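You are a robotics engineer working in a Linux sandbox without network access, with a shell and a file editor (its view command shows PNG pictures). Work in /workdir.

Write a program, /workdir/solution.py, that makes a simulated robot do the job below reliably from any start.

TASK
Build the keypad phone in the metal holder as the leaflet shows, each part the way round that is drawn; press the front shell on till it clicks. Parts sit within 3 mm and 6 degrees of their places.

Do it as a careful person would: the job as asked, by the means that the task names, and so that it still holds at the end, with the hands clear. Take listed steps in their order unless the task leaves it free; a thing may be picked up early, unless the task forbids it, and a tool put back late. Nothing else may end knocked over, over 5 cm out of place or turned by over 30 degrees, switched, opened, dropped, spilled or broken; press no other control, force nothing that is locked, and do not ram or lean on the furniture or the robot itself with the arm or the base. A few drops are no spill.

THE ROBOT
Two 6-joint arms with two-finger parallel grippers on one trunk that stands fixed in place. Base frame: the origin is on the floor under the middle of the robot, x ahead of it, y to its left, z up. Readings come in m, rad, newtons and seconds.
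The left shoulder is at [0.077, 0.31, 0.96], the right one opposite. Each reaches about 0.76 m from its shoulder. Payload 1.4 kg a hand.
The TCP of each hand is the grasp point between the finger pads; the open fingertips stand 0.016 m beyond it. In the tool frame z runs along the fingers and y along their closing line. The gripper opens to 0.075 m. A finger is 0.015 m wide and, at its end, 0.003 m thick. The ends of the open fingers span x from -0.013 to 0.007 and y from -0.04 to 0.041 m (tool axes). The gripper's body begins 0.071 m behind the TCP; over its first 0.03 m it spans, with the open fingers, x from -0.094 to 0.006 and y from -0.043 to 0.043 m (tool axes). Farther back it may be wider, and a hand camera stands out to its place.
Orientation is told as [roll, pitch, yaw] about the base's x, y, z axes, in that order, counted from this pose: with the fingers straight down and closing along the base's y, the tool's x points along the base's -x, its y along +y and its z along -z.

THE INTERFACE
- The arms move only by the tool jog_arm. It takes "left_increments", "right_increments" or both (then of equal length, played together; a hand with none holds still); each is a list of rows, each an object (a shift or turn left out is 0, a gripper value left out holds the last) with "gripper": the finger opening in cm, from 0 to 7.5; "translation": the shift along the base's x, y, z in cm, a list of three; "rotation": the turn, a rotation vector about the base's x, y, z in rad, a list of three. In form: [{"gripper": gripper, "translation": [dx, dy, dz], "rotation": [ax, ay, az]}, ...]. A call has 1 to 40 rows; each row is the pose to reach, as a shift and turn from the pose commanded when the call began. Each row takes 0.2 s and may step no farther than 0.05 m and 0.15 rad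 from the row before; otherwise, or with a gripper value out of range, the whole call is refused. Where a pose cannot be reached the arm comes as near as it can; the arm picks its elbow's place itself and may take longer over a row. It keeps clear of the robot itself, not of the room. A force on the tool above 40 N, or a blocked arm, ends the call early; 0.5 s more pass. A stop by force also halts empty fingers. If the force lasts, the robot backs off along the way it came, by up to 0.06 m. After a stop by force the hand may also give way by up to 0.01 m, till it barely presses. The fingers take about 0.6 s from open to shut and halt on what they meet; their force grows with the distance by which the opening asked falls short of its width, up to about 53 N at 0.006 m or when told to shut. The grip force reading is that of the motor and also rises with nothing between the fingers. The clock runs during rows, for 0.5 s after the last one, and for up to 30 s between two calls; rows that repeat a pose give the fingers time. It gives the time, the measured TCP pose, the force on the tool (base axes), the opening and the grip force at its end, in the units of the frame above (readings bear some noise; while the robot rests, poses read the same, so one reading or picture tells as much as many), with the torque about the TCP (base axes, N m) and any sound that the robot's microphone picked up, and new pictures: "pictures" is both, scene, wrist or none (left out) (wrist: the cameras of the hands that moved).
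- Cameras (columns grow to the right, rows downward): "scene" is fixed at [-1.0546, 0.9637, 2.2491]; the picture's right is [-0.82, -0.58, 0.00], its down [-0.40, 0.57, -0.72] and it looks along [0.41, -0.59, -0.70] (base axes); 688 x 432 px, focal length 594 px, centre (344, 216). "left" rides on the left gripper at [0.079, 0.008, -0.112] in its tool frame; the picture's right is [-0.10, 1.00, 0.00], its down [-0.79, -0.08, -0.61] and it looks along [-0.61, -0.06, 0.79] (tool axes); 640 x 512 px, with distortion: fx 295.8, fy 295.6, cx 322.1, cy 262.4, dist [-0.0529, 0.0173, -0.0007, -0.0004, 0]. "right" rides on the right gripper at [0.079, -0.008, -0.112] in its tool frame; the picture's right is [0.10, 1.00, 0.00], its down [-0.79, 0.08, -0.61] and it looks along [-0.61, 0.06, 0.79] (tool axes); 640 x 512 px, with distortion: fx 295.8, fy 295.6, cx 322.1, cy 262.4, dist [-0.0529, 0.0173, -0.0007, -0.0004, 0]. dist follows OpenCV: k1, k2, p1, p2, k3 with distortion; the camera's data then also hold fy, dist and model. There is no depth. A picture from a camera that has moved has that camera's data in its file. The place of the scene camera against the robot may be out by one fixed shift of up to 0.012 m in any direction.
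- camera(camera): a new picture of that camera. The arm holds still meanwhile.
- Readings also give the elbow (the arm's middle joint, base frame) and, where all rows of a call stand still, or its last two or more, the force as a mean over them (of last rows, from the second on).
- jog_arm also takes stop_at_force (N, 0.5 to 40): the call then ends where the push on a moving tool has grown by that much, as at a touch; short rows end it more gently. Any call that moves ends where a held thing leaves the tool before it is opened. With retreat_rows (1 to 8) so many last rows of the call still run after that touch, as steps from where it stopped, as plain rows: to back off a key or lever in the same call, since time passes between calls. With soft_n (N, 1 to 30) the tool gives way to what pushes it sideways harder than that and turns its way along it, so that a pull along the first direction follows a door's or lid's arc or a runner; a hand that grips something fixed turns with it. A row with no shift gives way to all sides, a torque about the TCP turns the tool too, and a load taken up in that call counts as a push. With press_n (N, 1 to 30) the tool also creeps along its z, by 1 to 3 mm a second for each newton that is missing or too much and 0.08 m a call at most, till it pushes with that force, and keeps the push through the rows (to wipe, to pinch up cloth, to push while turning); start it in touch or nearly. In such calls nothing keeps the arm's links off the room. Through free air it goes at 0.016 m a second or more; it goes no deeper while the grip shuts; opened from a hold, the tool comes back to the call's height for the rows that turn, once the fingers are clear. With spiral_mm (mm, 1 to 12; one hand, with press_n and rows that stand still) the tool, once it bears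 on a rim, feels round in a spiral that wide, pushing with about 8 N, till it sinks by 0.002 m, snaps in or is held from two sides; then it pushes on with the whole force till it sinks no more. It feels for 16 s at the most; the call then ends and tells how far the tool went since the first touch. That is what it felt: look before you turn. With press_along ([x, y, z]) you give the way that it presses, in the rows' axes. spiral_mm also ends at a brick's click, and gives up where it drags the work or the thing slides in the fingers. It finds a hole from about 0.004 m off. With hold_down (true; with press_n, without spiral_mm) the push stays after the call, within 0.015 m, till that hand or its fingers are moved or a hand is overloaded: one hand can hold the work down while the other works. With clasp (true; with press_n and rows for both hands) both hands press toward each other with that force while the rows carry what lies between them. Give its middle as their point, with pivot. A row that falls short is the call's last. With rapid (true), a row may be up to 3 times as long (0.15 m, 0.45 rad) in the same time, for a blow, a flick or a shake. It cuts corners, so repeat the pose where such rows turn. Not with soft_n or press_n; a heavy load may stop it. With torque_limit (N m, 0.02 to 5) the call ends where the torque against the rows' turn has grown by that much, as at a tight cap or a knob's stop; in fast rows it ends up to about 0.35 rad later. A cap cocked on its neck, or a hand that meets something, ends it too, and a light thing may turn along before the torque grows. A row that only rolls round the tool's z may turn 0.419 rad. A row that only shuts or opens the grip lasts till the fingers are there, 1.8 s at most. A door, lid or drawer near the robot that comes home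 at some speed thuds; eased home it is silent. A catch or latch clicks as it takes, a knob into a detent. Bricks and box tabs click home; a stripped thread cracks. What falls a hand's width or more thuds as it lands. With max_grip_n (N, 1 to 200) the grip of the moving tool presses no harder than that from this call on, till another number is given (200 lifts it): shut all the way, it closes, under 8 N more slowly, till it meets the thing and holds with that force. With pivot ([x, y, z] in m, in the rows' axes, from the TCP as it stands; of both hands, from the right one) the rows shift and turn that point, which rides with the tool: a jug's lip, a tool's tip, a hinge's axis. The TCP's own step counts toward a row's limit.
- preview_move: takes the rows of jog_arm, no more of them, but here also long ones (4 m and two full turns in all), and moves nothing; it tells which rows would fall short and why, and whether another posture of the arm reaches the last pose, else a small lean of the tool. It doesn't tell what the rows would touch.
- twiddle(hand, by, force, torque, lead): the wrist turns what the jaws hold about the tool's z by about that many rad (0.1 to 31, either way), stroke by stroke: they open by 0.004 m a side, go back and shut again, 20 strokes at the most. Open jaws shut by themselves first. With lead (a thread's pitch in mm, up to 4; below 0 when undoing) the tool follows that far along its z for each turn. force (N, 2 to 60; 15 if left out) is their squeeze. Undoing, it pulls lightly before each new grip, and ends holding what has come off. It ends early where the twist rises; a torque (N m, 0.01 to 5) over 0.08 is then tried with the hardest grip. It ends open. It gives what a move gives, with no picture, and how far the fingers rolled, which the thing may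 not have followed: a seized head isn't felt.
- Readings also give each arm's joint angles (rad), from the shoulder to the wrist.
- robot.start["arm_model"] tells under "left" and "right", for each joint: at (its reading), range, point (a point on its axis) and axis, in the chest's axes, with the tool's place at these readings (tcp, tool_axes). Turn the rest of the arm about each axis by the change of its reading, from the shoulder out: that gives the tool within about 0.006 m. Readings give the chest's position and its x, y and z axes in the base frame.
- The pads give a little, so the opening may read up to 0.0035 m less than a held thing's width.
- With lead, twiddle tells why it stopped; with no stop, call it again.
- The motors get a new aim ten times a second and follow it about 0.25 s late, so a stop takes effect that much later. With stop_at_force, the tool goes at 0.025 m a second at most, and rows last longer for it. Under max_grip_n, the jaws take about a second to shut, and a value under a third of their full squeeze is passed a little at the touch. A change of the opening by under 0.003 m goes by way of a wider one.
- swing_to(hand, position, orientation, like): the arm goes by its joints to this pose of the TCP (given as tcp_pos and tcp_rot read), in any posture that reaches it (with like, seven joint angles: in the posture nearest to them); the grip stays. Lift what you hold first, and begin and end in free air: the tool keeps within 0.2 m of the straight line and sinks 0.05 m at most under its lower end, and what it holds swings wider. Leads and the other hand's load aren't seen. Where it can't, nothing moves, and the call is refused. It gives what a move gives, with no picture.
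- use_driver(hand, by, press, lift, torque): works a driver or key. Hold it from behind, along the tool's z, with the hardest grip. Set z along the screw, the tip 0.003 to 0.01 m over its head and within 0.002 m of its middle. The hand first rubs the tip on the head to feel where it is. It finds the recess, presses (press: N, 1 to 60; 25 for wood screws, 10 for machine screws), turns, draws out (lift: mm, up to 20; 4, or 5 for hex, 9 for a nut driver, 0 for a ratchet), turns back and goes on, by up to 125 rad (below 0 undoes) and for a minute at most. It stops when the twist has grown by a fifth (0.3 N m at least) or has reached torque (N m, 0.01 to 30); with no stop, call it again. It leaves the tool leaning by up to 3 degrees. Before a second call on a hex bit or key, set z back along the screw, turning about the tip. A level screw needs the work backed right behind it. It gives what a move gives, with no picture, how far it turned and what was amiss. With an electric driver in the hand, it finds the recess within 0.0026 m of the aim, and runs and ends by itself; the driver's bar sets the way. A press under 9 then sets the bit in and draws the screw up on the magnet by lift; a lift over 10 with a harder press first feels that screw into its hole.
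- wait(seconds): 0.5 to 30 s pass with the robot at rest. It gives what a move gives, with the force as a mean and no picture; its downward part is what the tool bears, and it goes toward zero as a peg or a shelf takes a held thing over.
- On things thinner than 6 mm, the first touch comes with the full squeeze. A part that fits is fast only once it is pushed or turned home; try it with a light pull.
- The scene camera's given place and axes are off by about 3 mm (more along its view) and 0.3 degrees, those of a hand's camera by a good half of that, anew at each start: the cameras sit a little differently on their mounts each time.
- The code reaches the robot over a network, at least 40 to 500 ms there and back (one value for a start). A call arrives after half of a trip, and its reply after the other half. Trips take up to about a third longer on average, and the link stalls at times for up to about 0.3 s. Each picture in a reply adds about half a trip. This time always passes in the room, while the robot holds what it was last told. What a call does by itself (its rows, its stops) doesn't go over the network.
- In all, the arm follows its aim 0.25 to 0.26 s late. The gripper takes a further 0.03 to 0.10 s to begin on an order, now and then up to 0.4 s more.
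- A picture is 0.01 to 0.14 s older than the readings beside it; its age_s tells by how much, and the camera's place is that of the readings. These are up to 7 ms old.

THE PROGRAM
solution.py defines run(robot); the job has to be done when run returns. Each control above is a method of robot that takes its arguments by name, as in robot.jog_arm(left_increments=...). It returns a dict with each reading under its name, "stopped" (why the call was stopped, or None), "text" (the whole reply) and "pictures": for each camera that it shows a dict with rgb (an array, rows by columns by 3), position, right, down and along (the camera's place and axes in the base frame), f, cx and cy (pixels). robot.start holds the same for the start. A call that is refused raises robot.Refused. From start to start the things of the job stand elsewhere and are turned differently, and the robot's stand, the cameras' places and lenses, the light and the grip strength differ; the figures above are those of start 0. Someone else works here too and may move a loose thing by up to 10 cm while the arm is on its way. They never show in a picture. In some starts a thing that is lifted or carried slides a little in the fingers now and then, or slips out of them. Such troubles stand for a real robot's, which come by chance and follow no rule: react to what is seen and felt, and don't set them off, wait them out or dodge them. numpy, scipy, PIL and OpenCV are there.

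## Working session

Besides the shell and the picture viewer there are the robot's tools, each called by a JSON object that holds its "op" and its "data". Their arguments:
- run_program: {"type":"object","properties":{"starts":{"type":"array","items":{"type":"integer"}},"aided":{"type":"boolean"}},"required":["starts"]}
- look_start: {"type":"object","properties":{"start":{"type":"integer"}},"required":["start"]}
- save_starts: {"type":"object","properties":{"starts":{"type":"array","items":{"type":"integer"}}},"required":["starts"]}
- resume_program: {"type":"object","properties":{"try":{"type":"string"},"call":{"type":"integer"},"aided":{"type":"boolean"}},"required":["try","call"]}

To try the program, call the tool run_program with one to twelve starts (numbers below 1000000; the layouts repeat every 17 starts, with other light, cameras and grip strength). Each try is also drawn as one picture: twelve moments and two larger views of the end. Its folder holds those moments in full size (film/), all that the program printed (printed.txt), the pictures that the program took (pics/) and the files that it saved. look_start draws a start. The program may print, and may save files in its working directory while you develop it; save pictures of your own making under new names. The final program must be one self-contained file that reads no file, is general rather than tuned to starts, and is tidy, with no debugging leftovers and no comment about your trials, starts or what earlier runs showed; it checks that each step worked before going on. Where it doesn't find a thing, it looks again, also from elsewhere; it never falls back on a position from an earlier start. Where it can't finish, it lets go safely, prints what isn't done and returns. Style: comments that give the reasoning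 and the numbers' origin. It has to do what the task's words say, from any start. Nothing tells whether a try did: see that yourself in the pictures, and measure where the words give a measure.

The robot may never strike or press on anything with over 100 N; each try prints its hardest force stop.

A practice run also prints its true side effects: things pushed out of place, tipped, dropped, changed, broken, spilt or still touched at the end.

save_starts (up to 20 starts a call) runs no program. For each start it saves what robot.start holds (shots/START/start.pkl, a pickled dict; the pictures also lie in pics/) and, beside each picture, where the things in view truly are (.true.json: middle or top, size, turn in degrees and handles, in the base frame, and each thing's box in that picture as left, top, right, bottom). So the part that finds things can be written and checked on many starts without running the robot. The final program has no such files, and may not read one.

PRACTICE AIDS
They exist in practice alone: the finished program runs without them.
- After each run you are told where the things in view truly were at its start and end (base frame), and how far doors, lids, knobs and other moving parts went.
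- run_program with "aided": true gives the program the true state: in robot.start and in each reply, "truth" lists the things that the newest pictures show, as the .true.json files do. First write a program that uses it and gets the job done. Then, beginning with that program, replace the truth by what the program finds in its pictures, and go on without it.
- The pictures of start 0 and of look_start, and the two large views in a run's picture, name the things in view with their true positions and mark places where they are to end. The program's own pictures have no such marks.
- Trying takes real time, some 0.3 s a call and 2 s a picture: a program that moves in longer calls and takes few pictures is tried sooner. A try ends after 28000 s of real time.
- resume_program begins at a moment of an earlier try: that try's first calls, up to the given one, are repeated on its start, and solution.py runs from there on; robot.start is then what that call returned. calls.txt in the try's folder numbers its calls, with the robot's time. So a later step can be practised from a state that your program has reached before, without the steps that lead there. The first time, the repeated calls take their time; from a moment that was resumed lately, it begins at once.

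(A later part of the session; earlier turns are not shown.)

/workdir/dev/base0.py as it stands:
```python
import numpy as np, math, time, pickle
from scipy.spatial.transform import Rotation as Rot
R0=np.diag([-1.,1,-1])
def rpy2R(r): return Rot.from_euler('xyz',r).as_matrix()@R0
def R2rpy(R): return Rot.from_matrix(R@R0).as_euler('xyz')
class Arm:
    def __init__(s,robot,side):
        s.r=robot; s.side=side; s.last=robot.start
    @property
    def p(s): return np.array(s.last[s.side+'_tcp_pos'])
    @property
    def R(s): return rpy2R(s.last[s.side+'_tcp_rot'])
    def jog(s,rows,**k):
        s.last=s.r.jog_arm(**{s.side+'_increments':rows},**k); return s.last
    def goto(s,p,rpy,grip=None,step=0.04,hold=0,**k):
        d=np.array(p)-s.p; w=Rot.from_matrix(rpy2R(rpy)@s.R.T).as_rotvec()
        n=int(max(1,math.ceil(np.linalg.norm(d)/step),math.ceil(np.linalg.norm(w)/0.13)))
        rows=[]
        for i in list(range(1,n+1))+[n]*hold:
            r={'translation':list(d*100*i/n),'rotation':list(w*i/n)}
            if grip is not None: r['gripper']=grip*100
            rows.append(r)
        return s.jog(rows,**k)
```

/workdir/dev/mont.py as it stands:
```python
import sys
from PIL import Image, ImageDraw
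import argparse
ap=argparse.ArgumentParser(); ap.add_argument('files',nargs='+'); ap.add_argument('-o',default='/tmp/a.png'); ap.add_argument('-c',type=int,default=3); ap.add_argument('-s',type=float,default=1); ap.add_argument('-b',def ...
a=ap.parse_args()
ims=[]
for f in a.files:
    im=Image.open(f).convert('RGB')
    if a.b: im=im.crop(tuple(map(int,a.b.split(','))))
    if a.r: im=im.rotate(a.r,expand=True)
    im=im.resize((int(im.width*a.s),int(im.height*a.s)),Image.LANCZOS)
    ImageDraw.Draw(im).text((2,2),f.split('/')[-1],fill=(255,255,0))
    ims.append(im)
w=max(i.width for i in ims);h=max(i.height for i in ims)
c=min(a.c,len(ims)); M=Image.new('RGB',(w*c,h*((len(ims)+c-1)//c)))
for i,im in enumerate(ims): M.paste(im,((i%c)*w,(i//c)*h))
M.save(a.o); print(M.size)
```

```bash
cd /workdir; df -h . | tail -1; python3 - <<'EOF'
import pickle, numpy as np
np.set_printoptions(precision=4,suppress=True,linewidth=150)
from scipy.spatial.transform import Rotation as Rot
R0=np.diag([-1.,1,-1])
for s in range(17):
    d=pickle.load(open(f'shots/{s}/start.pkl','rb'))
    o=[]
    for h in ('left','right'):
        p=d['pictures'][h]
        R=Rot.from_euler('xyz',d[h+'_tcp_rot']).as_matrix()@R0
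        o.append((p['f'],p['cx'],p['cy'],R.T@(p['position']-d[h+'_tcp_pos']),R.T@p['along']))
    if s<4: print(s,o)
    print(s,np.array(d['left_tcp_pos']),np.array(d['right_tcp_pos']),d['chest position'],d['pictures']['left']['f'],d['pictures']['right']['dist'][0])
EOF
cat > dev/kin.py <<'EOF'
class Chain:
    def __init__(s,start,side):
        m=start['arm_model'][side]; k=[0,1,3,4,5,6]
        s.at=np.array(m['at'])[k]; s.rng=np.array(m['range'])[k]
        s.pt=np.array(m['point'])[k]+start['chest position']; s.ax=np.array(m['axis'])[k]
        s.ax/=np.linalg.norm(s.ax,axis=1)[:,None]
        s.p0=np.array(m['tcp'])+start['chest position']
        s.R0=Rot.from_matrix(np.array(m['tool_axes']).T).as_matrix()
    def fk(s,q,jac=False):
        R=np.eye(3); t=np.zeros(3); P=[];A=[]
        for i in range(6):
            P.append(R@s.pt[i]+t); A.append(R@s.ax[i])
            Ri=Rot.from_rotvec(s.ax[i]*(q[i]-s.at[i])).as_matrix()
            t=t+R@(s.pt[i]-Ri@s.pt[i]); R=R@Ri
        p=R@s.p0+t; Rt=R@s.R0
        if not jac: return p,Rt
        A=np.array(A); J=np.vstack([np.cross(A,p-np.array(P)).T,A.T])
        return p,Rt,J
    def ik(s,p,R,q):
        q=np.array(q,float)
        for it in range(60):
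            pp,RR,J=s.fk(q,True)
            e=np.r_[p-pp,Rot.from_matrix(R@RR.T).as_rotvec()]
            if np.abs(e).max()<1e-6: break
            dq=np.linalg.solve(J.T@J+1e-5*np.eye(6),J.T@e)
            q+=dq*min(1,0.4/np.abs(dq).max())
        return q,np.abs(e).max()
EOF
cat dev/base0.py dev/kin.py > solution.py; cat >> solution.py <<'EOF'
def run(robot):
    a=Arm(robot,'right'); ch=Chain(robot.start,'right'); log=[]
    def jog(rows,tag,**k):
        t=time.time()
        r=a.jog([{'translation':list(np.array(x[:3])*100),'rotation':list(x[3:6]) if len(x)>3 else [0,0,0]} for x in rows],**k)
        log.append((tag,rows,{k:v for k,v in r.items() if k not in('pictures','truth')},time.time()-t)); return r
    log.append(('start',[],{k:v for k,v in robot.start.items() if k not in('pictures',)},0))
    tgt=np.array([0.40,-0.05,0.85]); d=tgt-a.p; n=14
    jog([np.r_[d*i/n,0,-0.2*i/n,0] for i in range(1,n+1)],'go')
    jog([[0,0,0]],'hold'); jog([[0,0,0]]*5,'hold')
    for ax in range(3):
        for sg,m in ((1,12),(-1,24),(1,12)):
            for i in range(m):
                e=np.zeros(3); e[ax]=sg*0.001; jog([e],f'step{ax}')
    # decaying dither in joint space
    rs=np.random.RandomState(0)
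    for k in range(12):
        e=rs.uniform(-0.02,0.02,3); jog([e,e],'rand')
        q=np.array(a.last['right_joint angles'])[[0,1,3,4,5,6]]; J=ch.fk(q,True)[2]
        amp=np.array([.015,.015,-.015,.03,.03,.03])
        rows=[J@(amp*(-1)**i*(1-i/8)) for i in range(9)]
        if k%2: rows=[r for r in rows for _ in (0,1)]
        jog(rows,'dither')
    pickle.dump(log,open('log.pkl','wb'))
EOF
```

```text
/dev/vda        252G  1.5G   80G   2% /
0 [(295.8, 322.1, 262.4, array([ 0.0793,  0.0079, -0.1126]), array([-0.6098, -0.06  ,  0.7904])), (295.8, 322.1, 262.4, array([ 0.0792, -0.0065, -0.1127]), array([-0.6092,  0.0601,  0.7907]))]
0 [0.2681 0.456  1.0186] [ 0.2576 -0.4713  0.985 ] [0.0002, 0.0001, 0.96] 295.8 -0.0529
1 [(295.8, 322.1, 262.4, array([ 0.0786,  0.0074, -0.1125]), array([-0.6088, -0.0594,  0.7911])), (295.8, 322.1, 262.4, array([ 0.0799, -0.0075, -0.1126]), array([-0.6093,  0.0598,  0.7906]))]
1 [0.2394 0.4882 0.9884] [ 0.2798 -0.434   0.9909] [0.0001, -0.0, 0.96] 295.8 -0.0529
2 [(295.8, 322.1, 262.4, array([ 0.0788,  0.008 , -0.1125]), array([-0.6104, -0.0599,  0.7899])), (295.8, 322.1, 262.4, array([ 0.0793, -0.0087, -0.1127]), array([-0.6105,  0.0601,  0.7898]))]
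2 [0.324  0.0805 0.9567] [ 0.2239 -0.5008  0.9961] [0.0001, -0.0, 0.9599] 295.8 -0.0529
3 [(295.8, 322.1, 262.4, array([ 0.0793,  0.0079, -0.1128]), array([-0.6094, -0.057 ,  0.7908])), (295.8, 322.1, 262.4, array([ 0.078 , -0.0084, -0.1123]), array([-0.6092,  0.0616,  0.7907]))]
3 [0.3462 0.189  0.956 ] [ 0.3161 -0.1041  0.9561] [-0.0001, -0.0001, 0.9599] 295.8 -0.0529
4 [0.2922 0.161  0.9981] [ 0.3565 -0.1691  0.9555] [0.0002, -0.0001, 0.96] 295.8 -0.0529
5 [0.2712 0.449  0.9549] [ 0.2513 -0.4767  0.9943] [0.0001, 0.0001, 0.96] 295.8 -0.0529
6 [0.3499 0.1857 0.9553] [ 0.2876 -0.4223  0.9557] [0.0001, -0.0, 0.9599] 295.8 -0.0529
7 [0.2974 0.2611 0.956 ] [ 0.2986 -0.3977  0.9521] [-0.0001, -0.0001, 0.9601] 295.8 -0.0529
8 [0.2862 0.4267 0.955 ] [ 0.3161 -0.2359  1.0264] [0.0001, -0.0001, 0.96] 295.8 -0.0529
9 [0.2745 0.4523 1.0052] [ 0.251  -0.4761  0.986 ] [0.0001, -0.0001, 0.9601] 295.8 -0.0529
10 [0.351  0.2624 0.9856] [ 0.2964 -0.4031  0.9528] [-0.0001, 0.0, 0.9601] 295.8 -0.0529
11 [0.2733 0.4475 0.9549] [ 0.3087 -0.5431  0.9567] [-0.0001, 0.0001, 0.9599] 295.8 -0.0529
12 [0.3192 0.235  0.9983] [ 0.2665 -0.0608  0.956 ] [-0.0001, -0.0001, 0.9601] 295.8 -0.0529
13 [0.2539 0.4702 1.0009] [ 0.2592 -0.0824  1.0086] [-0.0, -0.0001, 0.96] 295.8 -0.0529
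14 [0.3141 0.113  0.9923] [ 0.3176 -0.2353  1.0262] [-0.0002, -0.0, 0.9599] 295.8 -0.0529
15 [0.3337 0.2095 0.9778] [ 0.3166 -0.1074  0.9566] [-0.0001, 0.0001, 0.9601] 295.8 -0.0529
16 [0.2744 0.4429 0.9778] [ 0.3565 -0.1705  0.9559] [0.0, 0.0, 0.9601] 295.8 -0.0529
```

{"op": "run_program", "data": {"starts": [13]}}

```text
start 13: the program ran to its end; ended at 170 s after 171 calls; force stops 0; side effects: none; picture: runs/004_start13/film.png
truly, at the start (base frame, m): rear shell middle [0.271, 0.03, 0.757], turned -108.0 degrees; small battery middle [0.265, 0.24, 0.755], turned 90.0 degrees; loudspeaker middle [0.345, 0.24, 0.755], turned 0.0 degrees; rear camera middle [0.4, 0.24, 0.755], turned -90.0 degrees; vibration motor middle [0.455, 0.24, 0.755], turned -90.0 degrees; torch module middle [0.415, 0.155, 0.755], turned 0.0 degrees; main board middle [0.25, -0.12, 0.754], turned -92.0 degrees; display module middle [0.227, -0.215, 0.754], turned 88.0 degrees; earpiece middle [0.302, -0.217, 0.754], turned -92.0 degrees; keypad middle [0.382, -0.22, 0.756], turned -92.0 degrees; front shell middle [0.399, -0.102, 0.75], turned -98.0 degrees; parts rest middle [0.329, -0.173, 0.746], turned -92.0 degrees; mended phone middle [0.305, -0.31, 0.748], turned -86.0 degrees; parts rest middle [0.355, 0.195, 0.746], turned -90.0 degrees; boxed charger middle [0.445, -0.31, 0.749], turned -95.0 degrees; leaflet middle [0.664, -0.068, 0.873], turned -88.0 degrees
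truly, at the end (base frame, m): rear shell middle [0.271, 0.03, 0.757], turned -108.0 degrees; small battery middle [0.265, 0.24, 0.755], turned 90.0 degrees; loudspeaker middle [0.345, 0.24, 0.755], turned 0.0 degrees; rear camera middle [0.4, 0.24, 0.755], turned -90.0 degrees; vibration motor middle [0.455, 0.24, 0.755], turned -90.0 degrees; torch module middle [0.415, 0.155, 0.755], turned 0.0 degrees; main board middle [0.25, -0.12, 0.754], turned -92.0 degrees; display module middle [0.227, -0.215, 0.754], turned 88.0 degrees; keypad middle [0.382, -0.22, 0.756], turned -92.0 degrees; front shell middle [0.399, -0.102, 0.75], turned -98.0 degrees; parts rest middle [0.329, -0.173, 0.746], turned -92.0 degrees; parts rest middle [0.355, 0.195, 0.746], turned -90.0 degrees; leaflet middle [0.664, -0.068, 0.873], turned -88.0 degrees; boxed charger middle [0.445, -0.31, 0.749], turned -95.0 degrees; mended phone middle [0.305, -0.31, 0.748], turned -86.0 degrees
```

```bash
cd /workdir; python3 -c "import matplotlib; print(matplotlib.__version__)"; cat > /tmp/an.py <<'EOF'
exec(open('dev/base0.py').read()); exec(open('dev/kin.py').read())
np.set_printoptions(precision=1,suppress=True,linewidth=170)
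log=pickle.load(open('runs/004_start13/log.pkl','rb'))
st=log[0][2]; ch=Chain(st,'right')
cp=np.array(st['right_tcp_pos']); cR=rpy2R(st['right_tcp_rot']); q=ch.at.copy()
cp,cR=ch.p0.copy(),rpy2R([0,0,0])
print(cp)
for i,(tag,rows,r,dt) in enumerate(log[1:]):
    x=rows[-1]; cp=cp+x[:3]
    if len(x)>3: cR=Rot.from_rotvec(x[3:6]).as_matrix()@cR
    qc,_=ch.ik(cp,cR,q); p=np.array(r['right_tcp_pos']); R=rpy2R(r['right_tcp_rot']); q,_=ch.ik(p,R,qc)
    if i<3 or tag in('rand','dither') or i%3==0: print(tag,(cp-[.4,-.05,.85])*1e3,(p-[.4,-.05,.85])*1e3,'qerr',(q-qc)*1e3,'F',r['right_ft_force'],round(dt,2), (q-np.array(r['right_joint angles'])[[0,1,3,4,5,6]])*1e3 if i<3 else '')
EOF
python3 /tmp/an.py
```

```text
[ 0.3 -0.1  1. ]
go [-0.1 -0.1  0.2] [-2.9  1.6  1.2] qerr [  0.3  -5.7   5.8  -0.2 -17.6  -2.6] F [-2.7, -2.5, 0.4] 2.36 [-0.4  0.7 -1.2  0.5 -1.1  1.1]
hold [-0.1 -0.1  0.2] [-2.5  1.1  1.4] qerr [ -1.2  -5.9   5.3   0.6 -17.6  -2.1] F [-1.5, -1.2, -0.8] 0.61 [-0.9  0.6 -1.7  1.3 -0.1  1.6]
hold [-0.1 -0.1  0.2] [-2.5  1.1  1.4] qerr [ -1.2  -5.9   5.3   0.6 -17.6  -2.1] F [-2.3, -0.4, 0.2] 1.09 [-0.9  0.6 -1.7  1.3 -0.1  1.6]
step0 [ 0.9 -0.1  0.2] [-1.9  0.9  2. ] qerr [ -1.2 -10.9  11.1  -3.  -18.1  -2.4] F [-2.2, -1.8, -0.6] 1.22 
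step0 [ 3.9 -0.1  0.2] [1.9 1.7 0.9] qerr [ -0.1  -7.6  10.2  -7.7 -16.   -0.6] F [-1.0, -0.6, -0.3] 0.66 
step0 [ 6.9 -0.1  0.2] [5.1 2.2 2. ] qerr [  0.9 -11.2  11.9 -10.2 -15.6  -2.1] F [3.1, 0.6, -1.0] 0.7 
step0 [ 9.9 -0.1  0.2] [8.2 2.1 1.5] qerr [  0.   -9.1  10.5  -9.1 -16.6  -0.7] F [-1.7, -1.2, 0.3] 0.63 
step0 [10.9 -0.1  0.2] [11.1  1.4  1.6] qerr [ -3.3  -6.3   5.4  -8.8 -16.   -4.2] F [3.1, 3.6, 1.0] 0.66 
step0 [ 7.9 -0.1  0.2] [ 7.4 -0.3 -1.9] qerr [ -5.4   2.5   5.   -6.1 -15.9  -7. ] F [1.6, -0.1, -0.1] 0.5 
step0 [ 4.9 -0.1  0.2] [ 4.6 -0.1 -1.8] qerr [ -5.3   6.8  -2.6   0.5 -16.3  -8.6] F [1.4, 0.5, 0.5] 0.61 
step0 [ 1.9 -0.1  0.2] [ 1.1 -0.7 -3.1] qerr [ -6.3   7.    2.6  -3.3 -17.6  -9.3] F [1.8, -0.1, -0.4] 1.16 
step0 [-1.1 -0.1  0.2] [-1.9 -1.3 -2.8] qerr [ -7.    3.7   6.8  -6.1 -16.6 -10.2] F [3.7, 2.6, -0.9] 0.63 
step0 [-4.1 -0.1  0.2] [-5.1 -1.2 -2.3] qerr [ -7.    4.2   4.   -2.2 -17.7 -10.1] F [1.5, 0.8, -1.1] 0.58 
step0 [-7.1 -0.1  0.2] [-7.4 -0.7 -2.9] qerr [ -7.7   7.1   1.8  -4.2 -19.5 -10.9] F [0.9, 0.6, 0.0] 0.55 
step0 [-10.1  -0.1   0.2] [-10.3  -1.3  -2.1] qerr [ -9.    5.    2.   -2.5 -19.7 -12.2] F [1.3, 1.0, -0.1] 0.62 
step0 [-11.1  -0.1   0.2] [-12.5  -1.4  -2. ] qerr [ -7.7   3.    4.8  -0.9 -19.7  -9.7] F [2.2, -0.3, -1.3] 0.61 
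step0 [-8.1 -0.1  0.2] [-10.1  -0.9  -0.9] qerr [ -5.8  -5.6  14.3  -8.5 -18.7  -5.6] F [-0.7, -0.5, -0.1] 0.54 
step0 [-5.1 -0.1  0.2] [-6.7  2.4  0.4] qerr [  0.7  -5.3   8.6 -10.  -16.4  -2. ] F [-4.3, -3.8, 0.9] 1.16 
step0 [-2.1 -0.1  0.2] [-3.3  1.4  1.2] qerr [ -2.5  -8.5  10.5  -9.9 -18.1  -2.3] F [-2.3, -1.4, -0.9] 0.59 
step1 [-0.1  0.9  0.2] [-1.4  2.2  1.2] qerr [ -2.1  -8.2  10.   -8.6 -16.6  -2.7] F [-1.3, -0.1, 0.0] 0.57 
step1 [-0.1  3.9  0.2] [-0.7  4.9  1. ] qerr [ -3.3  -7.3   9.4 -10.3 -16.8  -8. ] F [-1.2, -0.6, -0.2] 0.43 
step1 [-0.1  6.9  0.2] [0.3 6.7 1.5] qerr [ -7.7  -8.    8.6  -9.5 -19.4 -10.4] F [-1.1, -0.1, -0.1] 0.59 
step1 [-0.1  9.9  0.2] [0.  9.1 1.4] qerr [ -8.4 -10.3  13.  -11.7 -19.5 -11.1] F [-1.4, -0.6, 0.6] 0.48 
step1 [-0.1 10.9  0.2] [-0.2 11.   1.9] qerr [ -6.7 -10.   10.4  -9.9 -20.   -9.5] F [0.6, -0.6, 0.7] 0.53 
step1 [-0.1  7.9  0.2] [-0.9  9.   0. ] qerr [ -4.1  -0.8   2.7  -3.6 -19.5  -4.2] F [-1.3, -0.5, 0.5] 1.07 
step1 [-0.1  4.9  0.2] [-1.5  6.8 -1.3] qerr [ -1.1   4.5  -0.9  -1.  -16.9  -0.7] F [-0.1, 0.5, 0.4] 0.54 
step1 [-0.1  1.9  0.2] [-1.6  3.4 -2.5] qerr [ -1.8   8.2  -1.9   0.1 -17.1  -1. ] F [1.7, 2.0, 0.2] 0.5 
step1 [-0.1 -1.1  0.2] [-2.4  1.  -2.2] qerr [  0.9   5.2   1.7  -1.9 -15.5   1.5] F [1.1, 1.9, -0.8] 0.58 
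step1 [-0.1 -4.1  0.2] [-1.8 -3.2 -1.8] qerr [ -1.9   4.5   1.3  -0.4 -15.1  -1.2] F [-1.9, -0.1, -0.8] 0.62 
step1 [-0.1 -7.1  0.2] [-2.1 -6.  -1.4] qerr [ -1.1   3.5   1.2   0.8 -14.9  -0.4] F [0.1, 0.4, -0.3] 0.62 
step1 [ -0.1 -10.1   0.2] [-2.1 -9.2 -2. ] qerr [ -0.8   4.9   1.4   0.5 -13.2  -0. ] F [1.1, 1.3, -1.2] 0.45 
step1 [ -0.1 -11.1   0.2] [ -1.  -11.1  -1.7] qerr [ -3.8   5.2  -0.3   0.8 -13.1  -3.1] F [0.1, 1.2, -0.6] 1.13 
step1 [-0.1 -8.1  0.2] [-0.9 -9.5 -1.1] qerr [ -6.8  -0.9   7.2  -4.  -14.5  -8.3] F [-0.3, -1.0, 0.5] 0.65 
step1 [-0.1 -5.1  0.2] [ 0.9 -6.1  1.8] qerr [ -8.4  -6.    3.7  -4.2 -15.  -10.9] F [-1.5, -2.2, -0.4] 0.52 
step1 [-0.1 -2.1  0.2] [ 0.  -3.3  1.5] qerr [ -8.2 -10.   11.6  -9.4 -16.6 -10.8] F [-1.8, -2.3, -1.4] 0.6 
step2 [-0.1 -0.1  1.2] [ 0.5 -1.5  1.6] qerr [ -9.   -5.3   7.7  -7.4 -16.2 -11.3] F [-2.4, -2.5, -0.4] 0.61 
step2 [-0.1 -0.1  4.2] [ 0.7 -1.8  3.6] qerr [ -9.9  -0.9   4.4  -4.9 -16.   -9.8] F [-4.5, -3.3, -0.9] 0.58 
step2 [-0.1 -0.1  7.2] [-0.3 -1.1  4.3] qerr [ -7.6  -0.3  13.  -14.6 -16.8  -9.5] F [0.4, -0.8, -1.3] 0.55 
step2 [-0.1 -0.1 10.2] [-0.8 -0.8  6.4] qerr [ -6.6   3.9   9.8 -11.  -17.3  -8.1] F [-0.2, -0.8, 0.3] 1.23 
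step2 [-0.1 -0.1 11.2] [ 0.9 -1.6  9.3] qerr [ -9.9   1.5   5.8  -8.4 -15.7  -7.8] F [5.6, 3.6, -0.4] 0.58 
step2 [-0.1 -0.1  8.2] [-0.2 -0.4  7.8] qerr [ -6.5   0.8   0.9  -1.2 -16.9  -8.2] F [1.3, 1.0, 0.2] 0.61 
step2 [-0.1 -0.1  5.2] [-0.3 -0.6  5.5] qerr [ -6.3  -2.3   3.1  -1.9 -15.8  -8.2] F [1.4, 1.2, -0.4] 0.46 
step2 [-0.1 -0.1  2.2] [-0.2 -0.4  4.8] qerr [ -6.2  -6.9   1.1   1.9 -16.3  -8.4] F [2.7, 2.1, 0.8] 0.49 
step2 [-0.1 -0.1 -0.8] [0.6 0.  2.6] qerr [ -6.5  -7.9  -0.5   1.  -15.9  -7.1] F [0.0, -1.1, 0.8] 0.56 
step2 [-0.1 -0.1 -3.8] [ 0.8 -0.1 -0.8] qerr [ -7.6  -8.1   1.6  -2.2 -17.8  -8.3] F [0.3, 0.4, 1.2] 0.59 
step2 [-0.1 -0.1 -6.8] [ 0.3  0.  -2.6] qerr [ -6.7 -11.    1.4   1.  -17.6  -7.5] F [0.5, 0.8, 1.1] 1.12 
step2 [-0.1 -0.1 -9.8] [ 0.5  0.4 -6.4] qerr [ -6.2  -8.6   0.7  -0.7 -17.5  -7. ] F [-0.2, -0.1, 1.2] 0.52 
step2 [ -0.1  -0.1 -10.8] [ -0.2  -0.6 -10.5] qerr [ -6.6  -4.5   6.9  -6.1 -16.   -6.9] F [-0.9, 0.2, 0.0] 0.5 
step2 [-0.1 -0.1 -7.8] [-0.3 -0.7 -8.9] qerr [ -6.5  -0.7   6.3  -6.5 -15.5  -6.4] F [-0.4, -1.2, -0.5] 0.61 
step2 [-0.1 -0.1 -4.8] [-0.4  0.  -7.2] qerr [ -5.3   1.7   7.8 -11.1 -16.4  -7.3] F [0.7, -0.7, -0.4] 0.59 
step2 [-0.1 -0.1 -1.8] [-1.8 -1.2 -6.5] qerr [ -6.1   5.   11.8 -10.4 -17.2  -7.2] F [-0.5, 0.0, -1.1] 0.58 
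rand [1.9 8.5 4.3] [2.  8.8 6.6] qerr [ -5.8 -11.1   9.7  -9.6 -17.   -6.8] F [-1.4, -1.6, 0.7] 0.7 
dither [1.9 8.5 4.3] [1.7 8.8 4.2] qerr [ -3.2  -2.1   4.3  -5.4 -11.3  -5.5] F [2.9, 2.4, -0.3] 1.64 
rand [ 3.6  5.5 10.1] [1.4 5.9 5.8] qerr [ -0.4   5.3   9.4  -8.  -11.5  -2.6] F [-0.9, 0.1, -0.1] 0.81 
dither [ 3.6  5.5 10.1] [ 4.1  5.7 10.5] qerr [ -3.6   2.5  -5.3   2.8 -10.6  -8.4] F [-0.2, 0.3, 0.5] 2.71 
rand [ 1.2 21.1 28.7] [ 1.  21.3 29.6] qerr [ -3.7  -5.7   6.2  -6.4 -12.8  -9.2] F [-1.6, -2.3, 0.5] 1.33 
dither [ 1.2 21.1 28.7] [ 1.5 21.  27.8] qerr [ -5.7   4.1  -2.9   0.4 -14.6  -8.3] F [0.3, 0.2, 0.3] 1.75 
rand [-3.5 32.8 29.8] [-2.6 32.7 30.5] qerr [ -6.9  -1.9   1.2  -4.5 -16.4 -11.2] F [-2.8, -1.6, -1.0] 0.59 
dither [-3.5 32.8 29.8] [-3.9 32.5 27.7] qerr [ -3.3  -0.3   9.4  -9.8 -10.5  -8.2] F [-1.9, -1.3, -0.4] 2.41 
rand [-0.8 49.8 12.7] [-1.3 48.3 13.9] qerr [ -6.7  -8.1   9.6  -3.8 -15.4 -11.7] F [-1.5, -1.9, 0.0] 1.21 
dither [-0.8 49.8 12.7] [-1.3 49.4 12. ] qerr [-3.3 -2.3  7.  -5.1 -9.7 -3.3] F [0.1, 0.1, 0.1] 1.7 
rand [-17.3  30.6  26. ] [-19.6  32.1  22.7] qerr [ 3.2  6.8  2.4 -2.  -7.1  1.1] F [3.5, 4.4, 0.5] 0.75 
dither [-17.3  30.6  26. ] [-17.6  30.4  25. ] qerr [ -5.1   1.3   2.3  -2.4 -14.4  -6.8] F [-0.7, 0.6, 0.5] 2.48 
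rand [-6.2 45.4 45.1] [-6.2 42.6 47.4] qerr [ -9.3 -12.4  12.3  -3.7 -14.  -11.5] F [-5.6, -4.2, -1.9] 1.27 
dither [-6.2 45.4 45.1] [-6.1 45.7 45.9] qerr [-1.8 -3.4  3.  -3.8 -6.6 -4.3] F [0.6, 1.5, -0.7] 1.27 
rand [ 5.8 43.9 56.4] [ 5.7 45.  57.9] qerr [  0.7 -10.3  11.7 -12.6  -4.2  -2.7] F [-2.7, -1.4, -0.9] 0.55 
dither [ 5.8 43.9 56.4] [ 5.3 43.5 54.9] qerr [ -3.8  -0.9   7.6  -5.7 -11.5  -6.5] F [-1.0, 0.0, -0.8] 2.11 
rand [-9.5 49.5 42.1] [-9.9 47.6 38. ] qerr [ -7.4   8.4   2.6  -0.4 -15.6 -14.7] F [0.7, 1.0, -0.7] 1.15 
dither [-9.5 49.5 42.1] [-9.6 49.9 42.7] qerr [ -3.9  -1.5   0.6  -1.7 -13.8  -6.1] F [1.5, 1.3, -0.8] 1.67 
rand [ 8.3 50.4 38.7] [ 8.5 50.7 39.6] qerr [-2.9 -6.   7.1 -7.7 -9.6 -3.7] F [-1.9, -1.3, -0.2] 0.74 
dither [ 8.3 50.4 38.7] [ 7.8 50.7 38.1] qerr [ -3.3  -0.9   4.2  -4.1 -13.6  -5.3] F [-1.1, -1.1, -0.1] 2.84 
rand [-1.1 61.3 36.9] [-1.9 60.6 36.6] qerr [ -5.9  -4.8  10.2  -6.1 -17.8  -9.7] F [0.3, 0.7, -0.2] 1.31 
dither [-1.1 61.3 36.9] [-0.9 62.1 35.9] qerr [ -2.6   2.8  -0.4  -4.  -11.   -6.6] F [3.7, 3.2, 0.5] 1.51 
rand [ 1.6 42.1 41.6] [ 0.  42.9 37.8] qerr [ 0.5  6.6  4.3 -3.9 -9.  -2.5] F [2.6, 2.4, 0.5] 0.74 
dither [ 1.6 42.1 41.6] [ 1.4 41.1 39.3] qerr [-4.6  0.6  8.5 -6.8 -9.9 -6.2] F [3.5, 3.2, 1.2] 2.57 Traceback (most recent call last):
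  File "<string>", line 1, in <module>
    import matplotlib; print(matplotlib.__version__)
    ^^^^^^^^^^^^^^^^^
ModuleNotFoundError: No module named 'matplotlib'
```

```bash
cd /workdir; cat > /tmp/an.py <<'EOF'
exec(open('dev/base0.py').read()); exec(open('dev/kin.py').read())
np.set_printoptions(precision=1,suppress=True,linewidth=170)
log=pickle.load(open('runs/004_start13/log.pkl','rb'))
st=log[0][2]; ch=Chain(st,'right')
q=ch.at.copy()
cp,cR=ch.p0.copy(),rpy2R([0,0,0])
q0=None
for i,(tag,rows,r,dt) in enumerate(log[1:55]):
    x=rows[-1]; cp=cp+x[:3]
    if len(x)>3: cR=Rot.from_rotvec(x[3:6]).as_matrix()@cR
    qc,_=ch.ik(cp,cR,q); p=np.array(r['right_tcp_pos']); q=np.array(r['right_joint angles'])[[0,1,3,4,5,6]]
    if q0 is None: q0=qc
    print(r['time'],tag,'cmd',(qc-q0)*1e3,'meas',(q-q0)*1e3,(p-[.4,-.05,.85])*1e3)
print(log[5][2]['text'])
EOF
python3 /tmp/an.py
```

```text
3.4 go cmd [0. 0. 0. 0. 0. 0.] meas [  0.7  -6.5   7.   -0.7 -16.5  -3.7] [-2.9  1.6  1.2]
4.2 hold cmd [ 0.  0. -0.  0.  0.  0.] meas [ -0.3  -6.5   7.   -0.7 -17.5  -3.7] [-2.5  1.1  1.4]
5.7 hold cmd [ 0.  0. -0.  0.  0.  0.] meas [ -0.3  -6.5   7.   -0.7 -17.5  -3.7] [-2.5  1.1  1.4]
6.5 step0 cmd [-1.3  3.1 -5.1  1.9 -0.2 -1.3] meas [ -2.3  -6.5   5.   -0.7 -17.5  -3.7] [-1.9  0.9  2. ]
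7.3 step0 cmd [ -2.7   6.1 -10.2   3.7  -0.4  -2.7] meas [ -4.3  -1.5  -3.   -0.7 -17.5  -4.7] [0.1 1.4 1.7]
8.1 step0 cmd [ -4.    9.2 -15.3   5.6  -0.7  -4. ] meas [ -4.3   3.5 -10.    1.3 -17.5  -4.7] [1.5 2.4 1.3]
8.9 step0 cmd [ -5.4  12.3 -20.5   7.5  -0.9  -5.3] meas [ -6.3   3.5 -10.   -0.7 -17.5  -4.7] [1.9 1.7 0.9]
9.8 step0 cmd [ -6.7  15.5 -25.6   9.4  -1.1  -6.6] meas [ -9.3   7.5 -16.    1.3 -17.5  -8.7] [3.7 1.5 1.1]
10.6 step0 cmd [ -8.   18.6 -30.8  11.4  -1.3  -8. ] meas [ -7.3  12.5 -24.    4.3 -17.5  -8.7] [4.7 2.4 1.5]
11.3 step0 cmd [ -9.3  21.7 -36.1  13.3  -1.5  -9.3] meas [ -7.3  10.5 -26.    4.3 -17.5 -11.7] [5.1 2.2 2. ]
12.1 step0 cmd [-10.7  24.9 -41.3  15.3  -1.7 -10.6] meas [-11.3  17.5 -33.    8.3 -17.5 -11.7] [6.5 2.1 1.6]
12.9 step0 cmd [-12.   28.  -46.6  17.2  -2.  -11.9] meas [-13.3  17.5 -33.    8.3 -17.5 -13.7] [6.9 1.4 1.3]
13.7 step0 cmd [-13.3  31.2 -51.9  19.2  -2.2 -13.2] meas [-13.3  20.5 -42.    9.3 -17.5 -13.7] [8.2 2.1 1.5]
14.5 step0 cmd [-14.6  34.4 -57.3  21.3  -2.4 -14.5] meas [-14.3  22.5 -45.   13.3 -17.5 -15.7] [9.4 1.8 2. ]
15.2 step0 cmd [-15.9  37.6 -62.6  23.3  -2.6 -15.7] meas [-18.3  27.5 -52.   13.3 -17.5 -18.7] [11.3  1.   1.2]
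16.0 step0 cmd [-14.6  34.4 -57.3  21.3  -2.4 -14.5] meas [-18.3  27.5 -51.   13.3 -17.5 -18.7] [11.1  1.4  1.6]
16.8 step0 cmd [-13.3  31.2 -51.9  19.2  -2.2 -13.2] meas [-16.3  27.5 -52.   13.3 -17.5 -17.7] [10.7  1.7  1.3]
17.6 step0 cmd [-12.   28.  -46.6  17.2  -2.  -11.9] meas [-14.3  27.5 -44.   11.3 -17.5 -17.7] [ 8.5  1.  -0.3]
18.4 step0 cmd [-10.7  24.9 -41.3  15.3  -1.7 -10.6] meas [-16.3  27.5 -37.    9.3 -17.5 -17.7] [ 7.4 -0.3 -1.9]
19.2 step0 cmd [ -9.3  21.7 -36.1  13.3  -1.5  -9.3] meas [-14.3  26.5 -33.    9.3 -17.5 -17.7] [ 6.4  0.1 -1.7]
19.9 step0 cmd [ -8.   18.6 -30.8  11.4  -1.3  -8. ] meas [-13.3  20.5 -28.    9.3 -17.5 -17.7] [ 5.  -0.6 -1.6]
20.7 step0 cmd [ -6.7  15.5 -25.6   9.4  -1.1  -6.6] meas [-13.3  20.5 -28.    9.3 -17.5 -15.7] [ 4.6 -0.1 -1.8]
21.5 step0 cmd [ -5.4  12.3 -20.5   7.5  -0.9  -5.3] meas [-13.3  15.5 -19.    6.3 -17.5 -15.7] [ 3.5 -1.4 -1.8]
22.3 step0 cmd [ -4.    9.2 -15.3   5.6  -0.7  -4. ] meas [-13.3  13.5 -12.    4.3 -17.5 -13.7] [ 2.4 -1.6 -2.1]
23.1 step0 cmd [ -2.7   6.1 -10.2   3.7  -0.4  -2.7] meas [ -9.3  12.5  -7.    1.3 -17.5 -11.7] [ 1.1 -0.7 -3.1]
23.9 step0 cmd [-1.3  3.1 -5.1  1.9 -0.2 -1.3] meas [ -9.3  10.5  -5.    1.3 -17.5 -11.7] [ 0.7 -0.9 -2.8]
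24.6 step0 cmd [ 0.  0. -0.  0.  0.  0.] meas [ -7.3   5.5   2.   -0.7 -17.5 -10.7] [-0.6 -1.2 -2.2]
25.4 step0 cmd [ 1.4 -3.1  5.1 -1.8  0.2  1.3] meas [ -6.3   1.5  11.   -5.7 -16.5  -8.7] [-1.9 -1.3 -2.8]
26.2 step0 cmd [ 2.7 -6.1 10.1 -3.7  0.4  2.7] meas [ -6.3   1.5  11.   -5.7 -17.5  -8.7] [-2.  -1.4 -3. ]
27.0 step0 cmd [ 4.1 -9.1 15.1 -5.5  0.7  4.1] meas [ -4.3  -3.5  19.   -9.7 -16.5  -4.7] [-3.6 -1.3 -3. ]
27.8 step0 cmd [  5.4 -12.2  20.1  -7.3   0.9   5.4] meas [ -2.3  -8.5  24.   -9.7 -16.5  -3.7] [-5.1 -1.2 -2.3]
28.6 step0 cmd [  6.8 -15.2  25.   -9.1   1.1   6.8] meas [ -0.3 -10.5  28.  -11.7 -16.5  -3.7] [-5.7 -1.4 -2.5]
29.4 step0 cmd [  8.2 -18.2  30.  -10.8   1.3   8.1] meas [  0.7 -10.5  31.  -12.7 -16.5   0.3] [-6.9 -0.7 -2.8]
30.1 step0 cmd [  9.6 -21.2  34.9 -12.6   1.6   9.5] meas [  2.7 -13.5  35.  -14.7 -16.5   0.3] [-7.4 -0.7 -2.9]
30.9 step0 cmd [ 11.  -24.2  39.8 -14.3   1.8  10.9] meas [  4.7 -17.5  42.  -17.7 -16.5   3.3] [-8.9 -0.1 -2.8]
31.7 step0 cmd [ 12.4 -27.2  44.6 -16.    2.   12.3] meas [  4.7 -17.5  42.  -17.7 -16.5   2.3] [-8.9 -0.2 -2.9]
32.5 step0 cmd [ 13.8 -30.1  49.5 -17.8   2.2  13.7] meas [  4.7 -24.5  51.  -19.7 -16.5   2.3] [-10.3  -1.3  -2.1]
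33.3 step0 cmd [ 15.2 -33.1  54.3 -19.5   2.5  15.1] meas [  4.7 -24.5  52.  -19.7 -16.5   3.3] [-10.6  -1.4  -2.6]
34.0 step0 cmd [ 16.6 -36.   59.1 -21.1   2.7  16.5] meas [  7.7 -31.5  59.  -21.7 -16.5   5.3] [-12.5  -1.4  -2. ]
34.8 step0 cmd [ 15.2 -33.1  54.3 -19.5   2.5  15.1] meas [  7.7 -31.5  59.  -21.7 -16.5   5.3] [-12.5  -1.4  -2. ]
35.6 step0 cmd [ 13.8 -30.1  49.5 -17.8   2.2  13.7] meas [  6.7 -29.5  59.  -21.7 -16.5   5.3] [-12.4  -1.6  -2.1]
36.4 step0 cmd [ 12.4 -27.2  44.6 -16.    2.   12.3] meas [  6.7 -29.5  58.  -21.7 -16.5   5.3] [-11.5  -1.5  -1.7]
37.2 step0 cmd [ 11.  -24.2  39.8 -14.3   1.8  10.9] meas [  4.7 -29.5  54.  -21.7 -16.5   5.3] [-10.1  -0.9  -0.9]
38.0 step0 cmd [  9.6 -21.2  34.9 -12.6   1.6   9.5] meas [  4.7 -27.5  44.  -19.7 -16.5   5.3] [-8.3  0.2  0.8]
38.8 step0 cmd [  8.2 -18.2  30.  -10.8   1.3   8.1] meas [  2.7 -27.5  42.  -19.7 -16.5   3.3] [-7.3  0.4  1.2]
39.5 step0 cmd [  6.8 -15.2  25.   -9.1   1.1   6.8] meas [  6.7 -20.5  33.  -17.7 -16.5   3.3] [-6.7  2.4  0.4]
40.3 step0 cmd [  5.4 -12.2  20.1  -7.3   0.9   5.4] meas [  2.7 -19.5  30.  -16.7 -16.5   3.3] [-5.   1.1  0.5]
41.1 step0 cmd [ 4.1 -9.1 15.1 -5.5  0.7  4.1] meas [  0.7 -15.5  23.  -14.7 -16.5   3.3] [-4.2  1.7  0.9]
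41.9 step0 cmd [ 2.7 -6.1 10.1 -3.7  0.4  2.7] meas [ -0.3 -13.5  21.  -12.7 -17.5   0.3] [-3.3  1.4  1.2]
42.7 step0 cmd [ 1.4 -3.1  5.1 -1.8  0.2  1.3] meas [  0.7 -10.5  11.   -7.7 -16.5   0.3] [-2.1  2.5  2.2]
43.5 step0 cmd [ 0.  0. -0.  0.  0.  0.] meas [ -0.3  -6.5   7.   -7.7 -16.5  -1.7] [-1.3  1.8  1.7]
44.2 step1 cmd [ 1.9  2.3 -3.8  1.7  0.3  1.9] meas [ -0.3  -5.5   5.   -7.7 -16.5  -1.7] [-1.4  2.2  1.2]
45.0 step1 cmd [ 3.8  4.6 -7.6  3.5  0.6  3.7] meas [ -0.3  -1.5  -3.   -2.7 -16.5   0.3] [-0.5  3.2  1.7]
45.8 step1 cmd [  5.7   6.9 -11.4   5.2   0.9   5.6] meas [  0.7   3.5  -7.   -2.7 -16.5   0.3] [0.1 4.2 1. ]
time: 7.3
left_tcp_pos: [0.2539, 0.4702, 1.0009]
left_tcp_rot: [0.023, -0.001, 0.002]
left_ft_force: [0.0, -0.6, 0.0]
left_wrist_torque: [-0.01, 0.01, 0.01]
left_grip_width: 0.075
left_finger_force: 0.1
left_joint angles: [-0.613, 0.066, 0.0, 1.674, 1.388, 1.588, -0.611]
left_elbow: [0.091, 0.322, 1.2229]
right_tcp_pos: [0.4001, -0.0486, 0.8517]
right_tcp_rot: [0.016, -0.194, 0.0]
right_ft_force: [-1.8, -0.8, -0.2]
right_wrist_torque: [0.03, -0.01, -0.01]
right_grip_width: 0.075
right_finger_force: 0.0
right_joint angles: [0.616, 0.639, 0.0, 1.477, 0.857, 1.669, 0.606]
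right_elbow: [0.2051, -0.1971, 1.172]
right joints allow a turn about the tool's z of: [1.396, -2.793]
chest position: [-0.0, -0.0001, 0.96]
chest axes: [[1.0, 0.0, 0.0], [0.0, 1.0, 0.0], [0.0, 0.0, 1.0]]
```

```bash
cd /workdir; cat > dev/look.py <<'EOF'
import cv2
class Rig:
    def __init__(s,robot):
        s.r=robot; s.arm={h:Arm(robot,h) for h in('left','right')}; s.ch={h:Chain(robot.start,h) for h in s.arm}; s.n=0
        s.cam={}
        for h,a in s.arm.items():
            p=robot.start['pictures'][h]; R=a.R
            s.cam[h]=(R.T@(p['position']-a.p), R.T@np.array([p['right'],p['down'],p['along']]).T)
    def q(s,h): return np.array(s.arm[h].last[h+'_joint angles'])[[0,1,3,4,5,6]]
    def ok(s,h,p,R):
        q0=np.array([0,0.5,1.3,1.0,1.57,0.]); sg=1 if h=='right' else -1
        az=math.atan2(p[1]+0.3*sg,p[0]-0.06); q0[0]=sg*az
        yaw=R2rpy(R)[2]; q0[5]=sg*(az-yaw)
        q,e=s.ch[h].ik(p,R,q0); r=s.ch[h].rng
        return e<1e-4 and (q>r[:,0]+0.04).all() and (q<r[:,1]-0.04).all() and q[2]>0.35
    def snap(s,h,tag):
        r=s.r.camera(camera=h); s.save(r,h,tag); return r
    def save(s,r,h,tag):
        d={k:v for k,v in r.items() if k!='pictures'}; d.update(s.arm[h].last if h+'_tcp_pos' not in d else {}); d.pop('pictures',None)
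        p=dict(r['pictures'][h]); name=f'v{s.n:03d}_{h}_{tag}'; s.n+=1
        cv2.imwrite(name+'.png',p.pop('rgb')[:,:,::-1]); d['pic']=p; d['hand']=h
        pickle.dump(d,open(name+'.pkl','wb'))
    def view(s,h,tgt,yaw,pitch,row=110,zmin=0.795,roll=0,tag=''):
        R=Rot.from_euler('z',yaw).as_matrix()@Rot.from_euler('y',pitch).as_matrix()@Rot.from_euler('x',roll).as_matrix()@R0
        cp,cR=s.cam[h]; ray=R@cR@np.array([0,(row-262)/296,1.]); ray/=np.linalg.norm(ray)
        low=min((R@np.array([x,y,z]))[2] for x,y,z in[(0.007,.04,.016),(0.007,-.04,.016),(-.013,.04,.016),(-.013,-.04,.016),(0.1,0.03,-0.1),(0.1,-0.03,-0.1)])
        z=zmin-low; cz=z+(R@cp)[2]; d=(tgt[2]-cz)/ray[2]; p=np.array(tgt)-d*ray-R@cp
        if not s.ok(h,p,R): print('skip',tag,yaw,pitch); return
        a=s.arm[h]
        if Rot.from_matrix(R@a.R.T).magnitude()>0.7 : a.goto(a.p+[0,0,0.03],R2rpy(a.R))
        a.goto(p+[0,0,0.02],R2rpy(R)); r=a.goto(p,R2rpy(R),hold=1,pictures='wrist')
        if r['stopped']: print(r['stopped'])
        s.save(r,h,tag); print(s.n-1,tag,round(yaw,2),pitch,round(d,3),np.round(a.p-p,4))
EOF
cat dev/base0.py dev/kin.py dev/look.py > solution.py; cat >> solution.py <<'EOF'
def run(robot):
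    g=Rig(robot)
    g.arm['right'].goto([0.3,-0.3,0.95],[0,0,0])
    for tag,t,yaws in (('rear',(0.323,0.138,0.757),(-1.9,-1.2,-0.5,0.3,1.2)),('rearTop',(0.29,0.127,0.757),(-2.2,-1.2,0.0,1.2)),('holder',(0.37,0.04,0.75),(-1.8,-0.8,0,0.8))):
        for yaw in yaws:
            for pitch in (0.15,-0.55): g.view('left',t,yaw,pitch,tag=tag)
    for tag,t in (('batt',(0.313,0.219,0.755)),('spk',(0.393,0.227,0.755)),('cam',(0.447,0.233,0.755)),('motor',(0.502,0.238,0.755)),('torch',(0.471,0.15,0.755))):
        for yaw,pitch in ((0,0),(0,-0.85),(-1.5,-0.85),(1.3,-0.85)): g.view('left',t,yaw,pitch,tag=tag,zmin=0.79)
    g.arm['left'].goto(g.arm['left'].p+[0,0,0.06],R2rpy(g.arm['left'].R))
    g.arm['left'].goto([0.3,0.35,0.95],[0,0,0])
    for tag,t in (('board',(0.334,-0.084,0.755)),('disp',(0.313,-0.179,0.755)),('ear',(0.388,-0.179,0.755)),('keys',(0.468,-0.18,0.755)),('front',(0.476,-0.074,0.755))):
        for yaw,pitch in ((0,0.1),(0,-0.7),(1.5,-0.7),(1.5,0),(-1.3,-0.7)): g.view('right',t,yaw,pitch,tag=tag,zmin=0.79)
EOF
```

```text
(no output)
```

{"op": "run_program", "data": {"starts": [15], "aided": true}}

```text
start 15: the program ran to its end; ended at 389 s after 191 calls; force stops 0; side effects: none; picture: runs/005_start15/film.png
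truly, at the start (base frame, m): rear shell middle [0.323, 0.138, 0.758], turned 109.0 degrees; small battery middle [0.313, 0.219, 0.755], turned 96.0 degrees; loudspeaker middle [0.393, 0.227, 0.755], turned 6.0 degrees; rear camera middle [0.447, 0.233, 0.755], turned -84.0 degrees; vibration motor middle [0.502, 0.238, 0.755], turned -84.0 degrees; torch module middle [0.471, 0.15, 0.755], turned 6.0 degrees; main board middle [0.334, -0.084, 0.754], turned -90.0 degrees; display module middle [0.313, -0.179, 0.754], turned 90.0 degrees; earpiece middle [0.388, -0.179, 0.754], turned -90.0 degrees; keypad middle [0.468, -0.18, 0.756], turned -90.0 degrees; front shell middle [0.476, -0.074, 0.75], turned 70.0 degrees; parts rest middle [0.413, -0.135, 0.746], turned -90.0 degrees; parts rest middle [0.407, 0.183, 0.746], turned -84.0 degrees; mended phone middle [0.355, -0.31, 0.748], turned -86.0 degrees; boxed charger middle [0.495, -0.31, 0.749], turned -95.0 degrees; brown mailer left inner wall middle [0.355, -0.431, 0.741], turned to -0.0 degrees (shut 90.0, open 0.0)
truly, at the end (base frame, m): rear shell middle [0.323, 0.138, 0.758], turned 109.0 degrees; small battery middle [0.313, 0.219, 0.755], turned 96.0 degrees; loudspeaker middle [0.393, 0.227, 0.755], turned 6.0 degrees; rear camera middle [0.447, 0.233, 0.755], turned -84.0 degrees; vibration motor middle [0.502, 0.238, 0.755], turned -84.0 degrees; torch module middle [0.471, 0.15, 0.755], turned 6.0 degrees; main board middle [0.334, -0.084, 0.754], turned -90.0 degrees; display module middle [0.313, -0.179, 0.754], turned 90.0 degrees; earpiece middle [0.388, -0.179, 0.754], turned -90.0 degrees; keypad middle [0.468, -0.18, 0.756], turned -90.0 degrees; front shell middle [0.476, -0.074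, 0.75], turned 70.0 degrees; parts rest middle [0.413, -0.135, 0.746], turned -90.0 degrees; boxed charger middle [0.495, -0.31, 0.749], turned -95.0 degrees; leaflet middle [0.732, -0.058, 0.873], turned -74.0 degrees; mended phone middle [0.355, -0.31, 0.748], turned -86.0 degrees; parts rest middle [0.407, 0.183, 0.746], turned -84.0 degrees
truly, parts that move: brown mailer left inner wall turns from 90 (shut) to 0 (open) degrees: -0 at the start, -0 to -0 on the way, -0 at the end; brown mailer left wall top turns from 90 (shut) to 0 (open) degrees: -0 at the start, -0 to -0 on the way, -0 at the end
.0007 0.0004 0.0018]
16 rearTop 1.2 0.15 0.179 [ 0.0009 -0.0006  0.001 ]
17 rearTop 1.2 -0.55 0.148 [ 0.0024 -0.0004  0.0002]
18 holder -1.8 0.15 0.186 [ 0.0009 -0.0017  0.0016]
19 holder -1.8 -0.55 0.158 [ 0.0017 -0.0013  0.0046]
skip holder -0.8 0.15
20 holder -0.8 -0.55 0.158 [ 0.0007 -0.0011  0.0031]
21 holder 0 0.15 0.186 [ 0.002  -0.0008  0.    ]
22 holder 0 -0.55 0.158 [ 0.001  -0.0013  0.004 ]
23 holder 0.8 0.15 0.186 [ 0.0005 -0.0013  0.0025]
24 holder 0.8 -0.55 0.158 [ 0.0009 -0.0005  0.0046]
25 batt 0 0 0.166 [ 0.0004 -0.0006  0.0014]
26 batt 0 -0.85 0.128 [ 0.0016 -0.0007  0.0027]
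27 batt -1.5 -0.85 0.128 [ 0.003  -0.0005  0.0015]
28 batt 1.3 -0.85 0.128 [-0.0073 -0.0293  0.0263]
29 spk 0 0 0.166 [0.0032 0.0001 0.0007]
30 spk 0 -0.85 0.128 [-0.0004 -0.0009  0.0035]
31 spk -1.5 -0.85 0.128 [ 0.0028 -0.0006  0.0011]
32 spk 1.3 -0.85 0.128 [ 0.0015  0.0001 -0.0001]
33 cam 0 0 0.166 [0.0009 0.0001 0.0002]
34 cam 0 -0.85 0.128 [-0.     -0.0004  0.004 ]
35 cam -1.5 -0.85 0.128 [ 0.0011 -0.0011  0.0016]
36 cam 1.3 -0.85 0.128 [ 0.0032 -0.0004  0.0024]
skip motor 0 0
37 motor 0 -0.85 0.128 [ 0.004  -0.0013  0.0033]
38 motor -1.5 -0.85 0.128 [0.0012 0.0004 0.0026]
39 motor 1.3 -0.85 0.128 [ 0.0011  0.0003 -0.0011]
40 torch 0 0 0.166 [-0.0036  0.0015 -0.005 ]
41 torch 0 -0.85 0.128 [ 0.0014 -0.0009  0.0062]
42 torch -1.5 -0.85 0.128 [ 0.0026 -0.0014  0.0023]
43 torch 1.3 -0.85 0.128 [0.002  0.0004 0.0014]
44 board 0 0.1 0.172 [0.0025 0.0012 0.0013]
45 board 0 -0.7 0.137 [-0.0007  0.0004  0.0037]
46 board 1.5 -0.7 0.137 [0.0013 0.0012 0.0015]
47 board 1.5 0 0.166 [0.0003 0.0006 0.001 ]
skip board -1.3 -0.7
48 disp 0 0.1 0.172 [0.0005 0.0018 0.0025]
49 disp 0 -0.7 0.137 [ 0.0004 -0.0009  0.0026]
50 disp 1.5 -0.7 0.137 [0.0015 0.0003 0.0017]
51 disp 1.5 0 0.166 [-0.0001  0.0007  0.0001]
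52 disp -1.3 -0.7 0.137 [0.001  0.0025 0.0013]
53 ear 0 0.1 0.172 [-0.0002 -0.0003  0.0017]
54 ear 0 -0.7 0.137 [-0.0002  0.0002  0.0025]
55 ear 1.5 -0.7 0.137 [0.0015 0.0007 0.0014]
56 ear 1.5 0 0.166 [0.0007 0.0004 0.0006]
57 ear -1.3 -0.7 0.137 [ 0.002  -0.0002 -0.0016]
skip keys 0 0.1
58 keys 0 -0.7 0.137 [0.0033 0.0005 0.004 ]
59 keys 1.5 -0.7 0.137 [ 0.0008 -0.0005  0.001 ]
60 keys 1.5 0 0.166 [0.0019 0.0007 0.0012]
61 keys -1.3 -0.7 0.137 [ 0.0006 -0.0002 -0.0022]
skip front 0 0.1
62 front 0 -0.7 0.137 [0.0016 0.0013 0.0021]
63 front 1.5 -0.7 0.137 [0.0004 0.0008 0.0016]
64 front 1.5 0 0.166 [ 0.0001 -0.0004 -0.0043]
65 front -1.3 -0.7 0.137 [-0.0002 -0.0021  0.001 ]
```

```bash
cd /workdir; python3 dev/mont.py runs/005_start15/v0[01]*rear*.png runs/005_start15/v0*holder*.png -r 180 -c 5 -s 0.75 -b 70,0,570,330
```

```text
(1875, 1235)
```

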